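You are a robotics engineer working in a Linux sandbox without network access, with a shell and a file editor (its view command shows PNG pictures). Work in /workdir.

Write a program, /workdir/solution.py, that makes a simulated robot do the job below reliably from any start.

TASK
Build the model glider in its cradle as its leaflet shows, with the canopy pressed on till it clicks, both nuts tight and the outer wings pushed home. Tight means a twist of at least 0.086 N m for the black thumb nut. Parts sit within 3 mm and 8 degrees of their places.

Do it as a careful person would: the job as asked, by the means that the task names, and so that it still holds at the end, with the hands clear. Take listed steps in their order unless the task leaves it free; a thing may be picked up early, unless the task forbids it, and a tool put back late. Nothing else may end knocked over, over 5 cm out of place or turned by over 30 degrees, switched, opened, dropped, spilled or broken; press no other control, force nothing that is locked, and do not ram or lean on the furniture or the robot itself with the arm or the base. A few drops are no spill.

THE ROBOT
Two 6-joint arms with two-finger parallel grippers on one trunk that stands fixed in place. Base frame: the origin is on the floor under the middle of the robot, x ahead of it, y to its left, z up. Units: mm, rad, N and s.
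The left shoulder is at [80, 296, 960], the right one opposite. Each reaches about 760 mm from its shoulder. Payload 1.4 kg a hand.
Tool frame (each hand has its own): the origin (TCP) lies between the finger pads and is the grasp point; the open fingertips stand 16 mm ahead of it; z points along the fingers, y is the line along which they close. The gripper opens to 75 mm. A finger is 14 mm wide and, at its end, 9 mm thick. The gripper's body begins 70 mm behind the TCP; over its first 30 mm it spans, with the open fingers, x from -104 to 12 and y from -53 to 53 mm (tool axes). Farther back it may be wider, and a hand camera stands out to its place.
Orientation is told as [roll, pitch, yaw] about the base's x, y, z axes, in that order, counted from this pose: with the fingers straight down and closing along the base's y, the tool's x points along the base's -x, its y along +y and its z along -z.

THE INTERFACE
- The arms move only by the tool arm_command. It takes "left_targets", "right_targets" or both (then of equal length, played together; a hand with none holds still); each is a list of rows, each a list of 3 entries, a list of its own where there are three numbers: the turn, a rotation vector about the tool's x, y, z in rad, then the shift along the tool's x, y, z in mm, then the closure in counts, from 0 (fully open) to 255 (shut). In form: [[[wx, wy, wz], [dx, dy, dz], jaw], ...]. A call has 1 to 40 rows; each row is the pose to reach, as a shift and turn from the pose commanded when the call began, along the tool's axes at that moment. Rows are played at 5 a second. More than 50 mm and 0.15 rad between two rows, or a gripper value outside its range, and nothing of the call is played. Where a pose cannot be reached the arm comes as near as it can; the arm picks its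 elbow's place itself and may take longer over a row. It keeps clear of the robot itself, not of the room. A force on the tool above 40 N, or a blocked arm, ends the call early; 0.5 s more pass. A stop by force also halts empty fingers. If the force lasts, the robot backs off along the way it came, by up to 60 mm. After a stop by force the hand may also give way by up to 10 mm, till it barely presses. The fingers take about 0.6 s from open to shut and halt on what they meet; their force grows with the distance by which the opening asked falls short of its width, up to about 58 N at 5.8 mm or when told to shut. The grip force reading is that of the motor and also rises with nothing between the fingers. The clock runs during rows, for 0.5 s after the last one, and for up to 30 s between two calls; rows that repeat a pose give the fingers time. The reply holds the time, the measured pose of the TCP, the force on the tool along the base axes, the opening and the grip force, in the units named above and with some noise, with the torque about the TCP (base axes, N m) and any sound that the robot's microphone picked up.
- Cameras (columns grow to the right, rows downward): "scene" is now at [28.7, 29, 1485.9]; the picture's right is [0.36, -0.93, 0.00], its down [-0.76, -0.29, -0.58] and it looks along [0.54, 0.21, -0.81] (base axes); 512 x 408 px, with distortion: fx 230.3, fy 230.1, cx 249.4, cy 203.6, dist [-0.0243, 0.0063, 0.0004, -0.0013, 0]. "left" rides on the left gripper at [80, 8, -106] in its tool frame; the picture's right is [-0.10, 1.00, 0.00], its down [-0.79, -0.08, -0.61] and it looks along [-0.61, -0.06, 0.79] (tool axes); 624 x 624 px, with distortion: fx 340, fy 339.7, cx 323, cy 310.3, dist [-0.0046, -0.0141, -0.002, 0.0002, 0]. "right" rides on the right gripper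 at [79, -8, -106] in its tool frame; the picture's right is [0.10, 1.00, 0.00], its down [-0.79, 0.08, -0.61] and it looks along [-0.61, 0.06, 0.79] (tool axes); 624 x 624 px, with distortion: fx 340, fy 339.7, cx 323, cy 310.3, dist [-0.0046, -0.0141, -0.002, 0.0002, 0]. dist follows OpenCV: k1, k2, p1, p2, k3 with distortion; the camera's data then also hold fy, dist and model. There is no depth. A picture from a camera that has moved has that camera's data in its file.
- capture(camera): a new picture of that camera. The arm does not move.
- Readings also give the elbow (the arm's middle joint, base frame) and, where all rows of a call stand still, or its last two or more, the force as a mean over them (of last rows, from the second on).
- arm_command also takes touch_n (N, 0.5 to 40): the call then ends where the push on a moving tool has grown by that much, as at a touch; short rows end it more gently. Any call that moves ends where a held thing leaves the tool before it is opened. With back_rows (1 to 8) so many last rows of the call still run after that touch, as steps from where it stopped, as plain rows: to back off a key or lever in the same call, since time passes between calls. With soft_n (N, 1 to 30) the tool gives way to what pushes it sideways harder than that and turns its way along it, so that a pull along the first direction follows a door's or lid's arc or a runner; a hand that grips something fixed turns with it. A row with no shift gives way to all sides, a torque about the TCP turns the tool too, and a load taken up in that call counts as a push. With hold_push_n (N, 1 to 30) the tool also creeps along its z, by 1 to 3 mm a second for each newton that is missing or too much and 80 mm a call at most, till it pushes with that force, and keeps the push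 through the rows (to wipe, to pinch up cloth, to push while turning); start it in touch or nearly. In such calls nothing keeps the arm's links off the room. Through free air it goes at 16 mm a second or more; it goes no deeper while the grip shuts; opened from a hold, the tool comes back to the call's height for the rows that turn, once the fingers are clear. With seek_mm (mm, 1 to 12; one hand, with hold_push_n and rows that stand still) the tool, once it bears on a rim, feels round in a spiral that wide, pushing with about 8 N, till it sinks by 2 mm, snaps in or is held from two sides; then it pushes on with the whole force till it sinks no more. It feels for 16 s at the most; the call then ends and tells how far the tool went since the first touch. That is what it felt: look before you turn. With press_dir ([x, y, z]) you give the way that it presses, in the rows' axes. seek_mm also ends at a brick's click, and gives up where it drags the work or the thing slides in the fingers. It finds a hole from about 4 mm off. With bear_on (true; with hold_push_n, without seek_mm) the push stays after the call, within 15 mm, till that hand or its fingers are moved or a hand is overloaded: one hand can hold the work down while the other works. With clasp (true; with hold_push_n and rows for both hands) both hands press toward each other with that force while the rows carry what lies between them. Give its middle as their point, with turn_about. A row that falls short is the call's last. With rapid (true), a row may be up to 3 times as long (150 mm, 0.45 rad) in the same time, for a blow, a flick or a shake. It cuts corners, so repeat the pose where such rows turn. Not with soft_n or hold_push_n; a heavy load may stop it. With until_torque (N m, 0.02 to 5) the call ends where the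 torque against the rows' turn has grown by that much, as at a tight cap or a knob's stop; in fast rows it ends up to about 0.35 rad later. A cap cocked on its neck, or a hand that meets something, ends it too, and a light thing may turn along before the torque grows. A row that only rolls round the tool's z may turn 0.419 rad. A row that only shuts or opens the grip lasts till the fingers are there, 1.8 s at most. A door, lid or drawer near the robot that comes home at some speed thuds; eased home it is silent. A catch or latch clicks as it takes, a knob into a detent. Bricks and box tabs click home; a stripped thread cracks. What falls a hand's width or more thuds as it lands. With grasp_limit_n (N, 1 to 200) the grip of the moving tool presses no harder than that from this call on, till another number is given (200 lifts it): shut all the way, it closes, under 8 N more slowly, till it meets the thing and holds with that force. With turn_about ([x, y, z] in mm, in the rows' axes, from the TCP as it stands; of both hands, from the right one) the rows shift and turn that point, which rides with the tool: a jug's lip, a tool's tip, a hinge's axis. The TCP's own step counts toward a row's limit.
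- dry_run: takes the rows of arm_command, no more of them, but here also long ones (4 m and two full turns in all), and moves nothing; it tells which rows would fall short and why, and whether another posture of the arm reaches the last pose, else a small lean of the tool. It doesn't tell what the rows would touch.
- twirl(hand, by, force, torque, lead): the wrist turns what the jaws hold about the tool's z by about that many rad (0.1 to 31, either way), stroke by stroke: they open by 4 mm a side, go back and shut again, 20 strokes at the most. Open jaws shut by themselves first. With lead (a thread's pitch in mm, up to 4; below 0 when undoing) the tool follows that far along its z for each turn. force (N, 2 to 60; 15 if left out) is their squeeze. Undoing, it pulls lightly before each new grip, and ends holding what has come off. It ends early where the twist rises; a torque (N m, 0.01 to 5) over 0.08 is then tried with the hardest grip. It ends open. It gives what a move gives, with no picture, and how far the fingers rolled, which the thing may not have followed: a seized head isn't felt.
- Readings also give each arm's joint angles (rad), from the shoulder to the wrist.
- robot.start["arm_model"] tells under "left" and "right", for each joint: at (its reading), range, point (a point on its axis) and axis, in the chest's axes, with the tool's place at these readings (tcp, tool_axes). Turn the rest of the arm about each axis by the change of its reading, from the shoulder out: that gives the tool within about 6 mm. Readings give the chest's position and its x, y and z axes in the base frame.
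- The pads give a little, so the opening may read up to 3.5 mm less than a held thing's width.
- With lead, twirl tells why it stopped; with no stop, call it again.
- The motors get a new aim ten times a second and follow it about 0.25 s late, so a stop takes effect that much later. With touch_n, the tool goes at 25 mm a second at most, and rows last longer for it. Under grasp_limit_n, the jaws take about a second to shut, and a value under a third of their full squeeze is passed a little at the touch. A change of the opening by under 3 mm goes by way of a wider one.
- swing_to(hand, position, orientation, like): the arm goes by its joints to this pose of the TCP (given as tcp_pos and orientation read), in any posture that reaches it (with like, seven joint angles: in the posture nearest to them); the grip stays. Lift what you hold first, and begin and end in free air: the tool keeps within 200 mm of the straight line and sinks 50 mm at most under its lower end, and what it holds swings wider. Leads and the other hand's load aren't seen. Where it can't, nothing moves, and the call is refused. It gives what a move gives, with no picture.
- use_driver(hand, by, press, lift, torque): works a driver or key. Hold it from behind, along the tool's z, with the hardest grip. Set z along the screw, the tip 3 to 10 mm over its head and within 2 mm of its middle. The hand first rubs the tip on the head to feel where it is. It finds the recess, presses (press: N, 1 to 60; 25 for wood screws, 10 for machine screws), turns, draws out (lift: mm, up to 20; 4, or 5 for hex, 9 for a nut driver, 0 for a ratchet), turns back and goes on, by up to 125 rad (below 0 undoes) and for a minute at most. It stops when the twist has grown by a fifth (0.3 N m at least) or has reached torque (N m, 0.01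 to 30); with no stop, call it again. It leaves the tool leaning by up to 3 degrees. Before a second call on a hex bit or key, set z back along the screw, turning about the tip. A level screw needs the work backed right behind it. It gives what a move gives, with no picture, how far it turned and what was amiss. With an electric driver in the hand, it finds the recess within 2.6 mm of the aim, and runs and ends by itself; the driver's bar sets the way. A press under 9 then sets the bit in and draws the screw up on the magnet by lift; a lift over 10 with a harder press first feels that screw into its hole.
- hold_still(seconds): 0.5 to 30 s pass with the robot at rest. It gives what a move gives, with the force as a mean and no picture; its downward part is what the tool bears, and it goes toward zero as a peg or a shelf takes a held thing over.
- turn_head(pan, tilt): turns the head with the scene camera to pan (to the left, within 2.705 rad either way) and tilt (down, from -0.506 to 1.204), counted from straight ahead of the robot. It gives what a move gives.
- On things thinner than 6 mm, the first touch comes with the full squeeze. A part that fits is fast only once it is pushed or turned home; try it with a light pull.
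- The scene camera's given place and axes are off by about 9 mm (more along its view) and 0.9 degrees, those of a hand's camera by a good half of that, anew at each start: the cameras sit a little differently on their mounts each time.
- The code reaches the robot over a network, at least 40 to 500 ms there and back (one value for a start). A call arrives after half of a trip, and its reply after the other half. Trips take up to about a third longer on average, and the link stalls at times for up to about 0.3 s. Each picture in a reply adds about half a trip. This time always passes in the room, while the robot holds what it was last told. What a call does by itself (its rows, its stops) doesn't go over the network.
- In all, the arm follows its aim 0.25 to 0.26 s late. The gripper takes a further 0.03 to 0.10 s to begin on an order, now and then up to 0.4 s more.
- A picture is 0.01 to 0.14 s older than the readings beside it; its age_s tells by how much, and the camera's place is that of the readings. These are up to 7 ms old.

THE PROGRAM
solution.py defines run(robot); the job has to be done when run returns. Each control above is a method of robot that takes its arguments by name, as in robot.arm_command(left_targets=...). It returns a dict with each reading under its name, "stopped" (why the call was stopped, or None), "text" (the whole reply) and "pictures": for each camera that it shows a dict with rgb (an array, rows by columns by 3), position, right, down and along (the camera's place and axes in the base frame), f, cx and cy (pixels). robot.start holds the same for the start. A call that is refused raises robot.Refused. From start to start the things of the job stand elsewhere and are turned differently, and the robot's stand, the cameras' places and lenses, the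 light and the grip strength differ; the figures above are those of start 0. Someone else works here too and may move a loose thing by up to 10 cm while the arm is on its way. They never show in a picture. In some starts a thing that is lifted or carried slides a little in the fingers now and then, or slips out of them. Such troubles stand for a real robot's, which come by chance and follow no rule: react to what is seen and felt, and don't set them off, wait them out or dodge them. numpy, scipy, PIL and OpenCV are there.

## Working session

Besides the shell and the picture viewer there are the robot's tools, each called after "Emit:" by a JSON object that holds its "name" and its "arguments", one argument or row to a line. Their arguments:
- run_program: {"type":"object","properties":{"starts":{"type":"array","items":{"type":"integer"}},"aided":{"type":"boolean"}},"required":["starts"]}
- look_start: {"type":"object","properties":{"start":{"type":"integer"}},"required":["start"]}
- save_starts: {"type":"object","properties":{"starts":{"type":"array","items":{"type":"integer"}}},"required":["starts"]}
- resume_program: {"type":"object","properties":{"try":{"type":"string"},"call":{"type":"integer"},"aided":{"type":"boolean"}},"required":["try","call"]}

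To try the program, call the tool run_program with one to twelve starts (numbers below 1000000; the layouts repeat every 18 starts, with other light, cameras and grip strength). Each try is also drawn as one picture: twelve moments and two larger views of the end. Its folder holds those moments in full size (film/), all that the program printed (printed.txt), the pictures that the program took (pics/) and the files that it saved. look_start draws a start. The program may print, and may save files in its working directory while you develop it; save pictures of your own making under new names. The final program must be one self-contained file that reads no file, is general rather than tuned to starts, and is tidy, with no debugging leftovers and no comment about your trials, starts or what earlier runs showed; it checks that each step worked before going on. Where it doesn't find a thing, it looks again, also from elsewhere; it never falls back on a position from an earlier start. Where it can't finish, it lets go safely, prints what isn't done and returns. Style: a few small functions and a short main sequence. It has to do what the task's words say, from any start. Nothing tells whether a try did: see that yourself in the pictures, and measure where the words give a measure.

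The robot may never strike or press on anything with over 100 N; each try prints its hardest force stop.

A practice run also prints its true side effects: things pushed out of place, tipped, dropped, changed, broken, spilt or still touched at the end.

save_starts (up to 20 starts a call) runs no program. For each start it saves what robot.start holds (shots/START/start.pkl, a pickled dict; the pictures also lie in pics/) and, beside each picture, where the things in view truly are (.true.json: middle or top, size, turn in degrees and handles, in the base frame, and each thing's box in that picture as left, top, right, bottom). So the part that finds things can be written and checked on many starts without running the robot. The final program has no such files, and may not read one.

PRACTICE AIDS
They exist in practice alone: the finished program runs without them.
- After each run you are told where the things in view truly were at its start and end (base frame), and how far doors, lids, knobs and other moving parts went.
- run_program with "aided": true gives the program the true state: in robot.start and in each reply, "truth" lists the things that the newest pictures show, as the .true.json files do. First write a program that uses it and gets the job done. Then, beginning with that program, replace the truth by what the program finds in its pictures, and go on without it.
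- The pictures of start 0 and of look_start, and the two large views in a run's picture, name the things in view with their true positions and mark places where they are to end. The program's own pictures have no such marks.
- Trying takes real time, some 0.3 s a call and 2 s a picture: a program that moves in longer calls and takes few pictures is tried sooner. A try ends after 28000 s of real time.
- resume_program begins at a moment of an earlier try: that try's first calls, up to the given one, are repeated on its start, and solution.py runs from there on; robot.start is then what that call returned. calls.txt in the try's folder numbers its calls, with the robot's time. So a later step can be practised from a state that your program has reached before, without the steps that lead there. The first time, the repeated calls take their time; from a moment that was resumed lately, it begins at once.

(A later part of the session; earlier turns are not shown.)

Emit:
{"name": "run_program", "arguments": {
  "starts": [39,36,44,35,31,37,23,25],
  "aided": true
}}

```text
start 39: the program ran to its end; ended at 767 s after 386 calls; force stops 0; side effects: none; picture: runs/023_start39/film.png
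truly, at the start (base frame, mm): white fuselage middle [564.0, -285.0, 783.0], turned -85.0 degrees; brass nose weight middle [570.0, 287.0, 752.0], turned -75.0 degrees; yellow flight battery middle [556.0, 383.0, 752.0], turned 107.0 degrees; white wing centre middle [519.0, -110.0, 763.0], turned -117.0 degrees; orange tailplane middle [597.0, -149.0, 761.0], turned -117.0 degrees; grey motor pod middle [463.0, 328.0, 769.0], turned -110.0 degrees; blue fin middle [578.0, 112.0, 782.0], turned -60.0 degrees; red outer wing middle [396.0, -117.0, 763.0], turned -105.0 degrees; green outer wing middle [385.0, 185.0, 763.0], turned -113.0 degrees; blue canopy middle [384.0, 375.0, 751.0], turned 171.0 degrees; black thumb nut middle [670.0, 345.0, 745.0], turned -67.0 degrees; black thumb nut middle [618.0, 270.0, 745.0], turned -47.0 degrees; red wing's holder middle [399.0, -105.0, 749.0], turned -105.0 degrees; wing jig middle [439.0, 630.0, 763.0], turned -90.0 degrees; tailplane holder middle [559.0, -130.0, 749.0], turned -117.0 degrees; fuselage holder middle [571.0, -284.0, 756.0], turned -85.0 degrees
truly, at the end (base frame, mm): white fuselage middle [518.0, 30.0, 798.0], turned -90.0 degrees; white wing centre middle [512.0, -104.0, 763.0], turned -92.0 degrees; orange tailplane middle [633.0, 133.0, 754.0], turned -119.0 degrees; grey motor pod middle [463.0, 328.0, 769.0], turned -110.0 degrees; blue fin middle [541.0, 182.0, 782.0], turned -60.0 degrees; red outer wing middle [396.0, -117.0, 763.0], turned -105.0 degrees; green outer wing middle [385.0, 185.0, 763.0], turned -113.0 degrees; blue canopy middle [409.0, 30.0, 811.0], turned -90.0 degrees; black thumb nut middle [670.0, 345.0, 745.0], turned -67.0 degrees; black thumb nut middle [618.0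, 270.0, 745.0], turned -47.0 degrees; wing jig middle [439.0, 630.0, 763.0], turned -90.0 degrees
Stopped, as the tailplane could not be found. Not done: tailplane, wing centre, wing nut, tail nut, fin, pod, green wing, red wing
386 END t=655 cpu=94

start 36: the program ran to its end; ended at 776 s after 365 calls; force stops 0; side effects: none; picture: runs/023_start36/film.png
truly, at the start (base frame, mm): white fuselage middle [506.0, -175.0, 783.0], turned -95.0 degrees; brass nose weight middle [495.0, 285.0, 752.0], turned -49.0 degrees; yellow flight battery middle [510.0, 197.0, 752.0], turned 170.0 degrees; white wing centre middle [520.0, -14.0, 763.0], turned -93.0 degrees; orange tailplane middle [607.0, -18.0, 761.0], turned -93.0 degrees; grey motor pod middle [452.0, 191.0, 769.0], turned 91.0 degrees; blue fin middle [640.0, 196.0, 782.0], turned -75.0 degrees; red outer wing middle [388.0, -23.0, 763.0], turned -91.0 degrees; green outer wing middle [377.0, 286.0, 763.0], turned -92.0 degrees; blue canopy middle [401.0, 446.0, 751.0], turned 16.0 degrees; black thumb nut middle [469.0, 450.0, 745.0], turned 14.0 degrees; black thumb nut middle [508.0, 415.0, 745.0], turned -89.0 degrees; green wing's holder middle [377.0, 274.0, 749.0], turned -92.0 degrees; red wing's holder middle [388.0, -11.0, 749.0], turned -91.0 degrees; fuselage holder middle [512.0, -175.0, 756.0], turned -95.0 degrees; tailplane holder middle [565.0, -16.0, 749.0], turned -93.0 degrees
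truly, at the end (base frame, mm): white fuselage middle [519.0, 130.0, 798.0], turned -90.0 degrees; white wing centre middle [520.0, -14.0, 763.0], turned -93.0 degrees; orange tailplane middle [605.0, 104.0, 752.0], turned 165.0 degrees; grey motor pod middle [472.0, 352.0, 769.0], turned 0.0 degrees; blue fin middle [623.0, 275.0, 782.0], turned -76.0 degrees; red outer wing middle [388.0, -23.0, 763.0], turned -91.0 degrees; green outer wing middle [377.0, 286.0, 763.0], turned -92.0 degrees; blue canopy middle [410.0, 130.0, 811.0], turned -90.0 degrees; black thumb nut middle [469.0, 450.0, 745.0], turned 14.0 degrees; wing jig middle [439.0, 730.0, 763.0], turned -90.0 degrees; green wing's holder middle [377.0, 274.0, 749.0], turned -92.0 degrees
Stopped, as neither arm can bring the tailplane to its seat. Not done: tailplane, wing centre, wing nut, tail nut, fin, pod, green wing, red wing
365 END t=699 cpu=114

start 44: the program ran to its end; ended at 694 s after 381 calls; force stops 0; side effects: none; picture: runs/023_start44/film.png
truly, at the start (base frame, mm): white fuselage middle [602.0, -283.0, 783.0], turned -88.0 degrees; brass nose weight middle [516.0, 85.0, 752.0], turned -114.0 degrees; yellow flight battery middle [338.0, 64.0, 752.0], turned 100.0 degrees; white wing centre middle [480.0, -95.0, 763.0], turned -76.0 degrees; orange tailplane middle [564.0, -74.0, 761.0], turned -76.0 degrees; grey motor pod middle [639.0, 360.0, 769.0], turned -106.0 degrees; blue fin middle [495.0, 177.0, 782.0], turned -86.0 degrees; red outer wing middle [377.0, -146.0, 763.0], turned -92.0 degrees; green outer wing middle [367.0, 182.0, 763.0], turned -79.0 degrees; blue canopy middle [421.0, 355.0, 751.0], turned -53.0 degrees; black thumb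 nut middle [566.0, 371.0, 745.0], turned -112.0 degrees; black thumb nut middle [563.0, 138.0, 745.0], turned -69.0 degrees; red wing's holder middle [377.0, -134.0, 749.0], turned -92.0 degrees; wing jig middle [439.0, 630.0, 763.0], turned -90.0 degrees; tailplane holder middle [524.0, -84.0, 749.0], turned -76.0 degrees; green wing's holder middle [370.0, 170.0, 749.0], turned -79.0 degrees
truly, at the end (base frame, mm): white fuselage middle [519.0, 30.0, 798.0], turned -90.0 degrees; white wing centre middle [480.0, -95.0, 763.0], turned -76.0 degrees; orange tailplane middle [593.0, -104.0, 760.0], turned -91.0 degrees; grey motor pod middle [639.0, 360.0, 769.0], turned -106.0 degrees; blue fin middle [495.0, 177.0, 782.0], turned -86.0 degrees; red outer wing middle [377.0, -146.0, 763.0], turned -92.0 degrees; green outer wing middle [367.0, 182.0, 763.0], turned -79.0 degrees; blue canopy middle [410.0, 30.0, 811.0], turned -90.0 degrees; black thumb nut middle [566.0, 371.0, 745.0], turned -112.0 degrees; black thumb nut middle [398.0, 287.0, 745.0], turned -105.0 degrees; wing jig middle [439.0, 630.0, 763.0], turned -90.0 degrees
Stopped, as the tailplane could not be found. Not done: tailplane, wing centre, wing nut, tail nut, fin, pod, green wing, red wing
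381 END t=609 cpu=91

start 35: the program ran to its end; ended at 247 s after 78 calls; force stops 0; side effects: none; picture: runs/023_start35/film.png
truly, at the start (base frame, mm): white fuselage middle [499.0, -374.0, 783.0], turned -91.0 degrees; brass nose weight middle [359.0, 180.0, 752.0], turned 57.0 degrees; yellow flight battery middle [565.0, 170.0, 752.0], turned 151.0 degrees; white wing centre middle [481.0, -203.0, 763.0], turned -79.0 degrees; orange tailplane middle [566.0, -187.0, 761.0], turned -79.0 degrees; grey motor pod middle [581.0, 255.0, 769.0], turned -165.0 degrees; blue fin middle [574.0, 31.0, 782.0], turned -87.0 degrees; red outer wing middle [381.0, -239.0, 763.0], turned -91.0 degrees; green outer wing middle [370.0, 69.0, 763.0], turned -90.0 degrees; blue canopy middle [459.0, 164.0, 751.0], turned -28.0 degrees; black thumb nut middle [496.0, 259.0, 745.0], turned 156.0 degrees; black thumb nut middle [491.0, 65.0, 745.0], turned -117.0 degrees; red wing's holder middle [382.0, -227.0, 749.0], turned -91.0 degrees; tailplane holder middle [525.0, -195.0, 749.0], turned -79.0 degrees; wing jig middle [439.0, 530.0, 763.0], turned -90.0 degrees; fuselage holder middle [505.0, -374.0, 756.0], turned -91.0 degrees
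truly, at the end (base frame, mm): white fuselage middle [499.0, -374.0, 783.0], turned -91.0 degrees; brass nose weight middle [359.0, 180.0, 752.0], turned 57.0 degrees; yellow flight battery middle [565.0, 170.0, 752.0], turned 151.0 degrees; white wing centre middle [481.0, -203.0, 763.0], turned -79.0 degrees; orange tailplane middle [566.0, -187.0, 761.0], turned -79.0 degrees; grey motor pod middle [581.0, 255.0, 769.0], turned -165.0 degrees; blue fin middle [574.0, 31.0, 782.0], turned -87.0 degrees; red outer wing middle [381.0, -239.0, 763.0], turned -91.0 degrees; green outer wing middle [370.0, 69.0, 763.0], turned -90.0 degrees; blue canopy middle [459.0, 164.0, 751.0], turned -28.0 degrees; black thumb nut middle [496.0, 259.0, 745.0], turned 156.0 degrees; black thumb nut middle [491.0, 65.0, 745.0], turned -117.0 degrees; wing jig middle [439.0, 530.0, 763.0], turned -90.0 degrees; fuselage holder middle [505.0, -374.0, 756.0], turned -91.0 degrees; red wing's holder middle [382.0, -227.0, 749.0], turned -91.0 degrees; brass joiner tube middle [577.0, 530.0, 762.0], turned -90.0 degrees
Stopped, as the weight could not be found. Not done: fuselage, battery, weight, canopy, tailplane, wing centre, wing nut, tail nut, fin, pod, green wing, red wing
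78 END t=262 cpu=64

start 31: the program ran to its end; ended at 1412 s after 716 calls; force stops 0; side effects: none; picture: runs/023_start31/film.png
truly, at the start (base frame, mm): white fuselage middle [421.0, -330.0, 783.0], turned -91.0 degrees; yellow flight battery middle [395.0, 190.0, 752.0], turned 180.0 degrees; white wing centre middle [481.0, -204.0, 763.0], turned -59.0 degrees; orange tailplane middle [556.0, -159.0, 761.0], turned -59.0 degrees; grey motor pod middle [442.0, 31.0, 769.0], turned -84.0 degrees; blue fin middle [601.0, 52.0, 782.0], turned -86.0 degrees; red outer wing middle [326.0, -142.0, 763.0], turned -119.0 degrees; green outer wing middle [320.0, 160.0, 763.0], turned -94.0 degrees; blue canopy middle [302.0, 311.0, 751.0], turned -171.0 degrees; black thumb nut middle [522.0, 286.0, 745.0], turned -92.0 degrees; wing jig middle [389.0, 580.0, 763.0], turned -90.0 degrees; red wing's holder middle [332.0, -132.0, 749.0], turned -119.0 degrees; brass joiner tube middle [527.0, 580.0, 762.0], turned -90.0 degrees; green wing's holder middle [319.0, 148.0, 749.0], turned -94.0 degrees; spruce spar middle [550.0, 580.0, 761.0], turned -90.0 degrees; fuselage holder middle [427.0, -330.0, 756.0], turned -91.0 degrees
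truly, at the end (base frame, mm): white fuselage middle [469.0, -20.0, 798.0], turned -90.0 degrees; white wing centre middle [484.0, -141.0, 758.0], turned -83.0 degrees; orange tailplane middle [594.0, -19.0, 805.0], turned -90.0 degrees; grey motor pod middle [409.0, 319.0, 769.0], turned -90.0 degrees; blue fin middle [600.0, 132.0, 782.0], turned -87.0 degrees; red outer wing middle [326.0, -142.0, 763.0], turned -119.0 degrees; green outer wing middle [320.0, 160.0, 763.0], turned -94.0 degrees; blue canopy middle [360.0, -20.0, 811.0], turned -89.0 degrees; black thumb nut middle [522.0, 286.0, 745.0], turned -92.0 degrees; wing jig middle [389.0, 580.0, 763.0], turned -90.0 degrees; fuselage holder middle [427.0, -330.0, 756.0], turned -91.0 degrees; brass joiner tube middle [527.0, 580.0, 762.0], turned -90.0 degrees; spruce spar middle [550.0, 580.0, 761.0], turned -90.0 degrees; spruce spar middle [573.0, 580.0, 761.0], turned -90.0 degrees; stick holder middle [575.0, 580.0, 751.0], turned -90.0 degrees
Stopped, as the wing centre could not be found. Not done: wing centre, wing nut, tail nut, fin, pod, green wing, red wing
716 END t=1115 cpu=212

start 37: the program ran to its end; ended at 497 s after 254 calls; force stops 0; side effects: none; picture: runs/023_start37/film.png
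truly, at the start (base frame, mm): white fuselage middle [521.0, -233.0, 783.0], turned -92.0 degrees; brass nose weight middle [381.0, 431.0, 752.0], turned -156.0 degrees; yellow flight battery middle [353.0, 62.0, 752.0], turned -23.0 degrees; white wing centre middle [497.0, -81.0, 763.0], turned -99.0 degrees; orange tailplane middle [583.0, -95.0, 761.0], turned -99.0 degrees; grey motor pod middle [496.0, 217.0, 769.0], turned 54.0 degrees; blue fin middle [633.0, 153.0, 782.0], turned -82.0 degrees; red outer wing middle [353.0, -82.0, 763.0], turned -96.0 degrees; green outer wing middle [369.0, 188.0, 763.0], turned -64.0 degrees; blue canopy middle [476.0, 383.0, 751.0], turned 47.0 degrees; black thumb nut middle [620.0, 378.0, 745.0], turned -77.0 degrees; black thumb nut middle [587.0, 294.0, 745.0], turned -72.0 degrees; red wing's holder middle [354.0, -70.0, 749.0], turned -96.0 degrees; tailplane holder middle [541.0, -88.0, 749.0], turned -99.0 degrees; fuselage holder middle [527.0, -234.0, 756.0], turned -92.0 degrees; wing jig middle [439.0, 680.0, 763.0], turned -90.0 degrees
truly, at the end (base frame, mm): white fuselage middle [518.0, -7.0, 776.0], turned 60.0 degrees; brass nose weight middle [381.0, 431.0, 752.0], turned -156.0 degrees; yellow flight battery middle [343.0, 92.0, 752.0], turned -23.0 degrees; white wing centre middle [497.0, -77.0, 770.0], turned -103.0 degrees; orange tailplane middle [556.0, -164.0, 756.0], turned -101.0 degrees; grey motor pod middle [478.0, 222.0, 769.0], turned 0.0 degrees; blue fin middle [609.0, 173.0, 782.0], turned -82.0 degrees; red outer wing middle [353.0, -82.0, 763.0], turned -96.0 degrees; green outer wing middle [369.0, 188.0, 763.0], turned -64.0 degrees; blue canopy middle [398.0, 339.0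, 751.0], turned 1.0 degrees; wing jig middle [439.0, 680.0, 763.0], turned -90.0 degrees
Stopped, as neither arm can bring the battery to its seat. Not done: battery, weight, canopy, tailplane, wing centre, wing nut, tail nut, fin, pod, green wing, red wing
254 END t=472 cpu=98

start 23: the program ran to its end; ended at 482 s after 218 calls; force stops 0; side effects: glider fin is still touched; picture: runs/023_start23/film.png
truly, at the start (base frame, mm): white fuselage middle [490.0, -227.0, 783.0], turned -96.0 degrees; brass nose weight middle [348.0, 143.0, 752.0], turned 5.0 degrees; yellow flight battery middle [425.0, 400.0, 752.0], turned 14.0 degrees; white wing centre middle [454.0, -93.0, 763.0], turned -56.0 degrees; orange tailplane middle [527.0, -45.0, 761.0], turned -56.0 degrees; grey motor pod middle [481.0, 202.0, 769.0], turned -57.0 degrees; blue fin middle [571.0, 156.0, 782.0], turned -92.0 degrees; red outer wing middle [301.0, -63.0, 763.0], turned -94.0 degrees; green outer wing middle [376.0, 262.0, 763.0], turned -87.0 degrees; blue canopy middle [558.0, 455.0, 751.0], turned 113.0 degrees; black thumb nut middle [590.0, 389.0, 745.0], turned 4.0 degrees; black thumb nut middle [513.0, 348.0, 745.0], turned -96.0 degrees; red wing's holder middle [302.0, -51.0, 749.0], turned -94.0 degrees; wing jig middle [389.0, 680.0, 763.0], turned -90.0 degrees; tailplane holder middle [492.0, -68.0, 749.0], turned -56.0 degrees; green wing's holder middle [377.0, 250.0, 749.0], turned -87.0 degrees
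truly, at the end (base frame, mm): white fuselage middle [490.0, -227.0, 783.0], turned -96.0 degrees; brass nose weight middle [348.0, 143.0, 752.0], turned 5.0 degrees; white wing centre middle [454.0, -93.0, 763.0], turned -56.0 degrees; orange tailplane middle [527.0, -45.0, 761.0], turned -56.0 degrees; grey motor pod middle [481.0, 202.0, 769.0], turned -57.0 degrees; blue fin middle [572.0, 155.0, 831.0], turned -93.0 degrees; red outer wing middle [301.0, -63.0, 763.0], turned -94.0 degrees; green outer wing middle [376.0, 262.0, 763.0], turned -87.0 degrees; black thumb nut middle [513.0, 348.0, 745.0], turned -96.0 degrees; fin holder middle [573.0, 196.0, 750.0], turned -89.0 degrees; glider leaflet middle [730.0, 157.0, 873.0], turned -88.0 degrees; green wing's holder middle [377.0, 250.0, 749.0], turned -87.0 degrees; tailplane holder middle [492.0, -68.0, 749.0], turned -56.0 degrees; red wing's holder middle [302.0, -51.0, 749.0], turned -94.0 degrees; fuselage holder middle [497.0, -228.0, 756.0], turned -96.0 degrees
Stopped, as the fin's holder does not show in its place. Not done: fuselage, battery, weight, canopy, tailplane, wing centre, wing nut, tail nut, fin, pod, green wing, red wing
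218 END t=472 cpu=72

start 25: the program ran to its end; ended at 669 s after 346 calls; force stops 0; side effects: none; picture: runs/023_start25/film.png
truly, at the start (base frame, mm): white fuselage middle [530.0, -273.0, 783.0], turned -88.0 degrees; brass nose weight middle [467.0, 200.0, 752.0], turned -144.0 degrees; yellow flight battery middle [565.0, 269.0, 752.0], turned -83.0 degrees; white wing centre middle [488.0, -71.0, 763.0], turned -86.0 degrees; orange tailplane middle [575.0, -65.0, 761.0], turned -86.0 degrees; grey motor pod middle [363.0, 54.0, 769.0], turned 100.0 degrees; blue fin middle [569.0, 123.0, 782.0], turned -64.0 degrees; red outer wing middle [383.0, -107.0, 763.0], turned -101.0 degrees; green outer wing middle [397.0, 214.0, 763.0], turned -97.0 degrees; blue canopy middle [492.0, 361.0, 751.0], turned -93.0 degrees; black thumb nut middle [644.0, 223.0, 745.0], turned -58.0 degrees; black thumb nut middle [654.0, 266.0, 745.0], turned -106.0 degrees; red wing's holder middle [386.0, -95.0, 749.0], turned -101.0 degrees; wing jig middle [439.0, 630.0, 763.0], turned -90.0 degrees; green wing's holder middle [396.0, 202.0, 749.0], turned -97.0 degrees; tailplane holder middle [533.0, -68.0, 749.0], turned -86.0 degrees
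truly, at the end (base frame, mm): white fuselage middle [519.0, 30.0, 798.0], turned -90.0 degrees; white wing centre middle [488.0, -71.0, 763.0], turned -86.0 degrees; orange tailplane middle [643.0, 29.0, 809.0], turned -99.0 degrees; grey motor pod middle [401.0, 406.0, 769.0], turned -135.0 degrees; blue fin middle [535.0, 197.0, 782.0], turned -64.0 degrees; red outer wing middle [383.0, -107.0, 763.0], turned -101.0 degrees; green outer wing middle [397.0, 214.0, 763.0], turned -97.0 degrees; blue canopy middle [410.0, 30.0, 811.0], turned -89.0 degrees; black thumb nut middle [644.0, 223.0, 745.0], turned -58.0 degrees; black thumb nut middle [654.0, 266.0, 745.0], turned -106.0 degrees; wing jig middle [439.0, 630.0, 763.0], turned -90.0 degrees; brass joiner tube middle [577.0, 630.0, 762.0], turned -90.0 degrees; green wing's holder middle [396.0, 202.0, 749.0], turned -97.0 degrees
Stopped, as neither arm can bring the tailplane to its seat. Not done: tailplane, wing centre, wing nut, tail nut, fin, pod, green wing, red wing
346 END t=597 cpu=79
```

```bash
cd /workdir; ls; wc -c src/*
```

```text
dev
pics
runs
shots
solution.py
src
start0
  566 src/00_head.py
 7067 src/10_geometry.py
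 9481 src/20_models.py
13044 src/30_vision.py
11897 src/40_arm.py
 7445 src/45_parts.py
10684 src/50_bench.py
 7267 src/55_plan.py
14355 src/60_skills.py
 4386 src/70_main.py
86192 total
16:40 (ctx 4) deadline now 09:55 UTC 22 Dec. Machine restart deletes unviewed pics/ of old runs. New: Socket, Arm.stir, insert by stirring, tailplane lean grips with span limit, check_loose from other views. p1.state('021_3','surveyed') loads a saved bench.
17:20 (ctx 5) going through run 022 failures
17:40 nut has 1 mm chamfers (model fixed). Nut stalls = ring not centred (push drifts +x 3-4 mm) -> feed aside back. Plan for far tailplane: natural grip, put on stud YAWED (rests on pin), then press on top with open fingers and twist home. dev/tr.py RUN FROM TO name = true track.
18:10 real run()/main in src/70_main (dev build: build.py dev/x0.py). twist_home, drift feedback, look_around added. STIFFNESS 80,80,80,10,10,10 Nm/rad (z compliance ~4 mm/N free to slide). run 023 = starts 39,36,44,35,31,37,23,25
```

```bash
cd /workdir; cat src/00_head.py src/10_geometry.py src/40_arm.py
```

```text
"""Builds the model glider in its cradle, in the order of its leaflet. Units: mm, rad, N."""
import re
from collections import namedtuple
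from contextlib import suppress
from copy import copy
from itertools import pairwise, product

import cv2
import numpy as np
from numpy.lib.stride_tricks import sliding_window_view
from numpy.linalg import norm
from scipy.ndimage import maximum_filter1d
from scipy.optimize import least_squares
from scipy.spatial import ConvexHull
from scipy.spatial.transform import Rotation

TABLE = 740.0
WORKSPACE = (160, 740), (-520, 620)
# ---------------------------------------------------------------- geometry

def rx(a):
    return np.array([[1, 0, 0], [0, np.cos(a), -np.sin(a)], [0, np.sin(a), np.cos(a)]])


def ry(a):
    return np.array([[np.cos(a), 0, np.sin(a)], [0, 1, 0], [-np.sin(a), 0, np.cos(a)]])


def rz(a):
    return np.array([[np.cos(a), -np.sin(a), 0], [np.sin(a), np.cos(a), 0], [0, 0, 1]])


def pose(position=(0, 0, 0), turn=np.eye(3)):
    matrix = np.eye(4)
    matrix[:3, :3], matrix[:3, 3] = turn, position
    return matrix


def inv(matrix):
    return pose(-matrix[:3, :3].T @ matrix[:3, 3], matrix[:3, :3].T)


def apply(matrix, points):
    return np.asarray(points, float) @ matrix[:3, :3].T + matrix[:3, 3]


def from_step(step):
    """The pose that a shift and a rotation vector stand for."""
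    return pose(step[:3], Rotation.from_rotvec(step[3:6]).as_matrix())


def to_step(matrix):
    return np.r_[matrix[:3, 3], Rotation.from_matrix(matrix[:3, :3]).as_rotvec()]


def heading(matrix):
    return np.arctan2(matrix[1, 0] - matrix[0, 1], matrix[0, 0] + matrix[1, 1])


def raised(matrix, height):
    return pose((0, 0, height)) @ matrix


def unit(vectors):
    return vectors / (norm(vectors, axis=-1, keepdims=True) + 1e-9)


def spread(shift, turn):
    """Standard deviations of a pose, from mm and degrees."""
    return np.r_[np.ones(3) * shift, np.ones(3) * np.radians(turn)]


class Shape:
    """Convex solids (colour, corners) and flat marks (colour, outline, normal), sampled along their edges and faces.
    A solid without a colour is known only roughly: it hides and hinders, but its edges are not looked for."""

    def __init__(self, solids, marks=()):
        self.solids, self.marks = solids, marks
        self.corners = np.vstack([item[1] for item in (*solids, *marks)])
        self.low, self.high = self.corners.min(0), self.corners.max(0)
        self.middle = (self.low + self.high) / 2
        self.radius = norm(self.corners - self.middle, axis=1).max()
        hulls = [ConvexHull(corners) for _, corners in solids]
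        planes = [np.unique(hull.equations.round(4), axis=0) for hull in hulls]
        self.planes, self.first = np.vstack(planes), np.cumsum([0] + [len(p) for p in planes[:-1]])
        self.sample_edges(hulls)
        self.sample_faces(hulls)
        self.probes = np.vstack([self.corners, self.points[::max(2, len(self.points) // 350)], self.skin[:200]])

    def sample_edges(self, hulls):
        edges, base = [], 0
        for (colour, corners), hull in zip(self.solids, hulls):
            for i, k in np.argwhere(hull.neighbors > np.arange(len(hull.neighbors))[:, None]):
                one, other = hull.equations[[i, hull.neighbors[i, k]], :3]
                if one @ other < 0.9999:
                    edges.append((*(base + np.delete(hull.simplices[i], k)), one, other, one + other, one @ other < 0.6, colour))
            base += len(corners)
        for colour, corners, normal in self.marks:
            for k, corner in enumerate(corners):
                inward = corners.mean(0) - corner
                edges.append((base + k, base + (k + 1) % len(corners), normal, normal, inward, True, colour))
            base += len(corners)
        start, end, *traits = map(np.array, zip(*edges))
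        length = norm(self.corners[end] - self.corners[start], axis=1)
        count = np.maximum(1, np.round(length / np.clip(self.radius / 30, 0.7, 2))).astype(int)
        self.start, self.end, self.length = (np.repeat(v, count) for v in (start, end, length / count))
        self.normal1, self.normal2, self.outward, self.sharp, self.colour = (np.repeat(v, count, axis=0) for v in traits)
        self.share = np.concatenate([(np.arange(n) + 0.5) / n for n in count])[:, None]
        self.points = self.corners[self.start] * (1 - self.share) + self.corners[self.end] * self.share
        self.along = unit(self.corners[self.end] - self.corners[self.start])

    def sample_faces(self, hulls, count=500):
        random = np.random.default_rng(0)
        faces = np.vstack([hull.points[hull.simplices] for hull in hulls])
        area = norm(np.cross(faces[:, 1] - faces[:, 0], faces[:, 2] - faces[:, 0]), axis=1)
        chosen = random.choice(len(faces), count, p=area / area.sum())
        self.skin = np.einsum('nk,nkd->nd', random.dirichlet((1, 1, 1), count), faces[chosen])
        self.skin_normal = np.vstack([hull.equations[:, :3] for hull in hulls])[chosen]
        self.skin_colour = np.repeat([colour for colour, _ in self.solids], [len(h.simplices) for h in hulls])[chosen]

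    def distance(self, points):
        """A lower bound of each point's distance from the solids, negative inside."""
        return np.maximum.reduceat(points @ self.planes[:, :3].T + self.planes[:, 3], self.first, axis=1).min(1)

    def gap(self, points, most):
        """How near the points come to the solids, if nearer than the most."""
        near = points[((points > self.low - most) & (points < self.high + most)).all(1)]
        return min(self.distance(near).min(), most) if len(near) else most

    def hides(self, points, eye, grow):
        """Which points the solids, grown by so much, hide from the eye."""
        ray = eye - points
        nearest = np.clip(((self.middle - points) * ray).sum(1) / (ray * ray).sum(1), 0, 1)
        near = norm(points + nearest[:, None] * ray - self.middle, axis=1) < self.radius + 3
        room = grow - points[near] @ self.planes[:, :3].T - self.planes[:, 3]
        rate = ray[near] @ self.planes[:, :3].T + 1e-9
        enter = np.maximum.reduceat(np.where(rate < 0, room / rate, 0), self.first, axis=1)
        leave = np.minimum.reduceat(np.where(rate > 0, room / rate, 1), self.first, axis=1)
        near[near] = (np.maximum(enter, 0) < leave).any(1)
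        return near

    def outline(self, eye):
        """The edge samples that show from the eye, and which of them lie on the silhouette."""
        one, other = (((eye - self.points) * normal).sum(1) for normal in (self.normal1, self.normal2))
        shown = np.flatnonzero(np.where(self.sharp, np.maximum(one, other) > 0, one * other < 0) & (self.colour != ''))
        shown = shown[~self.hides(self.points[shown], eye, -0.15)]
        return shown, (one * other < 0)[shown]


class Thing:
    """A rigid body. Its place is given in its parent's frame, or in the base frame if it has none.
    Its anchor is the place that each new look at it starts from."""

    def __init__(self, name, shape, place=None, parent=None):
        self.name, self.shape, self.place, self.parent, self.anchor = name, shape, place, parent, place

    @property
    def pose(self):
        return self.parent.pose @ self.place if self.parent else self.place

    @property
    def middle(self):
        return apply(self.pose, self.shape.middle)

    def put(self, where, parent):
        self.parent, self.place = parent, from_step(to_step(inv(parent.pose) @ where if parent else where))

    def rides_on(self, other):
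        return self is other or (self.parent is not None and self.parent.rides_on(other))
# ---------------------------------------------------------------- arms

DOWN = np.diag([-1.0, 1, -1])
LINKS, ELBOW_BEND, WRIST_TO_TCP = np.array([264, np.hypot(245, 60), 74]), np.arctan2(60, 245), np.array([44, 0, 166.35])
LOWEST, HIGHEST = np.array([-2.5, -1.5, 0.4, -1.536, -1.536, -2.059]), np.array([2.5, 2.059, 3.05, 1.536, 1.536, 2.059])
# What the readings miss: the shoulder's shift, the joints' offsets, their flex and play under load, and the tool's seat.
ERROR_SPREAD = np.r_[20, 20, 5, 0.05, 0.012, 0.012, 0.03, 0.03, 0.03, 0.002, 0.002, 0.005, 0.005, [0.002] * 4, spread(0.7, 0.4)]
FRICTION = np.array([3, 8, 6, 6, 4, 3]) / 1000  # by this much each moving joint trails its command
STIFFNESS = np.array([80, 80, 80, 10, 10, 10]) * 1000  # N mm per rad
USUAL_ERRORS = np.r_[np.zeros(9), 0.001, 0.001, 0.005, 0.002, [0.002] * 4, np.zeros(6)]


class Trouble(Exception):
    """A step has not gone as it should."""


def link_ends(joints):
    """Radius and height of the elbow, of the forearm's end and of the wrist, from the shoulder."""
    slopes = np.cumsum(joints[1:4]) - (0, ELBOW_BEND, 0)
    return 20 + np.cumsum(LINKS * np.sin(slopes)), np.cumsum(LINKS * np.cos(slopes))


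def forward(joints):
    radius, height = link_ends(joints)
    turn = rz(joints[0]) @ ry(joints[1:4].sum() - np.pi) @ rx(joints[4]) @ rz(joints[5]) @ DOWN
    return pose(rz(joints[0]) @ (radius[2], 0, height[2]) + turn @ WRIST_TO_TCP, turn)


def inverse(tool):
    """The joints for a pose of the tool, or for an array of poses. Out of reach, the elbow comes out beyond its limit."""
    turn = tool[..., :3, :3] @ DOWN
    x, y, z = np.moveaxis(tool[..., :3, 3] - tool[..., :3, :3] @ WRIST_TO_TCP, -1, 0)
    azimuth = np.arctan2(y, x)
    cos, sin = np.cos(azimuth)[..., None], np.sin(azimuth)[..., None]
    outward, sideways = cos * turn[..., 0, :] + sin * turn[..., 1, :], cos * turn[..., 1, :] - sin * turn[..., 0, :]
    slope = np.pi + np.arctan2(outward[..., 2], turn[..., 2, 2])
    radius, height = np.hypot(x, y) - 20 - LINKS[2] * np.sin(slope), z - LINKS[2] * np.cos(slope)
    stretch = (radius ** 2 + height ** 2 - LINKS[0] ** 2 - LINKS[1] ** 2) / (2 * LINKS[0] * LINKS[1])
    bend = np.arccos(stretch.clip(-1, 1))
    shoulder = np.arctan2(radius, height) - np.arctan2(LINKS[1] * np.sin(bend), LINKS[0] + LINKS[1] * np.cos(bend))
    elbow, lean, roll = bend + ELBOW_BEND, -np.arcsin(sideways[..., 2].clip(-1, 1)), np.arctan2(sideways[..., 0], sideways[..., 1])
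    return np.stack([azimuth, shoulder, elbow, slope - shoulder - elbow, lean, roll], -1)


def leeway(joints):
    return np.minimum(joints - LOWEST, HIGHEST - joints).min(-1)


def deflection(joints, errors):
    """How far the links stand from the joints' readings."""
    (elbow, forearm, wrist), slope = link_ends(joints)[0], joints[1:4].sum()
    hand = wrist + 66 * np.sin(slope) * np.cos(joints[4])
    load = 0.01 * np.array([1.2 * elbow + forearm + 1.2 * hand, forearm + 1.2 * hand - 2.2 * elbow,
                            1.2 * (hand - forearm), 55 * np.sin(joints[4]) * np.cos(slope)])
    return errors[3:9] + np.r_[0, errors[9:13] * load + errors[13:17] * np.tanh(load / 0.05), 0]


def separation(one, other, lever=100):
    """The distance between two poses in mm, a turn counted at the end of a lever."""
    return norm(to_step(inv(one) @ other) * (1, 1, 1, lever, lever, lever))


def steps_between(start, end, stride):
    """Evenly spaced joints from start to end, near enough to each other for rows."""
    steps = (to_step(inv(forward(a)) @ forward(b)) for a, b in pairwise(np.linspace(start, end, 5)))
    sweep = 4 * max(max(norm(step[:3]), 333 * norm(step[3:])) for step in steps)
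    return list(np.linspace(start, end, int(sweep / stride) + 2)[1:])


class Arm(Thing):
    """An arm with its hand and camera. Its pose is that of the fingers, corrected for what the readings miss."""

    def __init__(self, robot, name, side):
        super().__init__(name, hand_shape())
        self.robot, self.side, self.shoulder = robot, side, pose((60, 300 * side, 960))
        self.errors, self.sightings, self.jaw, self.load, self.clicked = USUAL_ERRORS.copy(), [], 0, None, False
        self.fingers = {side: Thing('finger', finger_shape(side), parent=self) for side in (1, -1)}
        self.take(robot.start)
        self.aim, self.picture = self.joints, None
        self.mount = self.rated_mount = inv(self.shoulder @ forward(self.joints)) @ camera_pose(robot.start['pictures'][name])

    def tool(self, joints, errors=None):
        errors = self.errors if errors is None else errors
        return pose(errors[:3]) @ self.shoulder @ forward(joints + deflection(joints, errors)) @ from_step(errors[17:])

    def solve_roughly(self, tools):
        return inverse(inv(pose(self.errors[:3]) @ self.shoulder) @ tools @ from_step(-self.errors[17:])) - self.errors[3:9]

    def solve(self, tool):
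        """The joints' readings at which the fingers truly have this pose."""
        rough = self.solve_roughly(tool)
        return rough + self.errors[3:9] - deflection(rough, self.errors)

    def take(self, reply):
        turn = Rotation.from_euler('xyz', reply[self.name + '_orientation']).as_matrix() @ DOWN
        self.read(pose(reply[self.name + '_tcp_pos'], turn))
        self.width = reply[self.name + '_width']
        self.clicked |= bool(re.search('heard:.*(snap|click)', reply['text']))
        self.force, self.torque = np.array(reply[self.name + '_wrist_force']), np.array(reply[self.name + '_ft_torque'])  #dev
        for side, finger in self.fingers.items():
            finger.place = pose((0, side * self.width / 2, 0))
        return reply

    def order(self, control, **arguments):
        try:
            return self.take(control(**arguments))
        except self.robot.Refused as refusal:
            raise Trouble(f'the {self.name} arm refused a move: {refusal}') from refusal

    def read(self, reading):
        self.joints = inverse(inv(self.shoulder) @ reading)
        self.place = self.tool(self.joints)

    def look(self):
        shot = self.robot.capture(camera=self.name)['pictures'][self.name]
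        self.read(camera_pose(shot) @ inv(self.rated_mount))
        picture = Picture(shot, self.pose @ self.mount)
        picture.shot, picture.joints = shot, self.joints
        picture.cover([self, *self.fingers.values()])
        self.picture = picture
        return picture

    def find_fingers(self, shots):
        """Finds how the camera sits on the hand, from pictures of the open fingers."""
        pictures = [Picture(shot, self.mount) for shot in shots]
        one = Thing('finger', self.fingers[1].shape, self.fingers[1].place)
        other = Thing('finger', self.fingers[-1].shape, inv(one.place) @ self.fingers[-1].place, one)
        for shift in (5, 1):
            fit(pictures, one, spread(shift, 0.4), [one, other], self.mount)
        self.mount = self.fingers[1].place @ inv(one.pose) @ self.mount

    def calibrate(self, landmark):
        """Finds the errors that best explain where the camera has seen a fixed landmark."""
        def misses(scaled):
            errors = USUAL_ERRORS + scaled * ERROR_SPREAD
            seen = [to_step(inv(landmark) @ self.tool(joints, errors) @ self.mount @ sighting) for joints, sighting in self.sightings]
            return np.r_[(np.array(seen) / spread(0.5, 0.15)).ravel(), scaled]
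        scaled = least_squares(misses, (self.errors - USUAL_ERRORS) / ERROR_SPREAD, max_nfev=8).x
        self.errors = USUAL_ERRORS + scaled * ERROR_SPREAD
        self.place = self.tool(self.joints)

    def play(self, path, stride=40, **options):
        """Commands the joints through the path, and keeps track of where the command ends. False if a twist ended it."""
        if leeway(np.array(path)).min() < min(leeway(self.aim), 0):
            raise Trouble(f'the {self.name} arm cannot reach that far')
        path = [joints for start, end in pairwise([self.aim, *path]) for joints in steps_between(start, end, stride)]
        for first in range(0, len(path), 40):
            part, origin = path[first:first + 40], inv(forward(self.aim))
            rows = [[step[3:].tolist(), step[:3].tolist(), self.jaw] for step in (to_step(origin @ forward(joints)) for joints in part)]
            reply = self.order(self.robot.arm_command, **{self.name + '_targets': rows}, rapid=stride > 45, **options)
            short = re.search(r'as far as the arm can: row (\d+)', reply['text'])
            self.aim = part[int(short[1]) - 1] if short else self.joints if reply['stopped'] else part[-1]
            if 'torque grew' in (reply['stopped'] or ''):
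                return False
            if 'left the tool' in (reply['stopped'] or ''):
                self.lose_load()
            if short or reply['stopped']:
                raise Trouble(f'the {self.name} arm was stopped: {reply["stopped"] or "out of reach"}')
        return True

    def lose_load(self):
        if self.load:
            self.load.forget()
        self.load = None

    def follow(self, corners):
        """Moves through these joints' readings, in free air."""
        lag = FRICTION * np.tanh(np.diff([self.joints, *corners], axis=0) / 0.015)
        self.play(np.clip(np.array(corners) + lag, LOWEST + 0.005, HIGHEST - 0.005))

    def line_to(self, goal, stride=15):
        """Moves the fingers straight to the goal."""
        step, lag = to_step(inv(self.pose) @ goal), self.aim - self.joints
        shares = np.linspace(0, 1, int(separation(self.pose, goal, 330) / stride) + 2)[1:]
        path = np.array([self.solve(self.pose @ from_step(share * step)) for share in shares])
        kept = np.exp(-abs(path - self.joints) / 0.015)
        self.play(path + kept * lag + (1 - kept) * FRICTION * np.sign(path - self.joints))

    def poise(self, goal, way, within, tries=5):
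        """Comes up to the goal along the way. Each move ends a little off by chance, so it is made anew till the readings agree."""
        end = self.solve(goal)
        back = self.solve(pose(-7 * way) @ goal) - end
        aim = end - FRICTION * np.tanh(back / 0.005)
        for _ in range(tries):
            self.play([aim + back, aim + back / 2, aim], 15)
            miss = (self.pose - goal)[:3, 3]
            note('poise', self, goal)  #dev
            if miss @ way < -7:
                raise Trouble(f'something is in the way of the {self.name} hand')
            if norm(np.cross(miss, way)) < within and abs(miss @ way) < 2 * within:
                break
            aim += np.clip(0.7 * (end - self.joints), -0.02, 0.02)

    def stir(self, centre, axes, force=(0, 0, 0)):
        """Goes twice round an ellipse with these half-axes and back to its centre, bearing with the force on what is there."""
        count = np.arange(1, 22)
        shifts = np.minimum(1, np.minimum(count, 21 - count) / 3)[:, None] * np.c_[np.cos(0.6 * count), np.sin(0.6 * count)] @ axes
        levers = np.array([(forward(self.joints + 1e-4 * step) - forward(self.joints))[:3, 3] for step in np.eye(6)]) / 1e-4
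        path = [self.solve(pose(shift) @ centre) + levers @ force / STIFFNESS for shift in shifts]
        path = [joints for joints in path[:-1] if leeway(joints) > 0.01] + path[-1:]
        self.play(path + FRICTION * np.tanh(np.diff([self.joints, *path], axis=0) / 0.001))

    def open_to(self, width):
        self.jaw = int(np.clip(round(255 * (1 - width / 75)), 0, 255))
        self.play([self.aim])

    def renew_aim(self):
        """Sets the command outright, which rows only ever change by steps."""
        self.aim = self.joints + np.clip(self.aim - self.joints, -0.015, 0.015)
        tool = self.shoulder @ forward(self.aim)
        turn = Rotation.from_matrix(tool[:3, :3] @ DOWN).as_euler('xyz')
        self.order(self.robot.swing_to, hand=self.name, position=tool[:3, 3].tolist(), orientation=turn.tolist())
```

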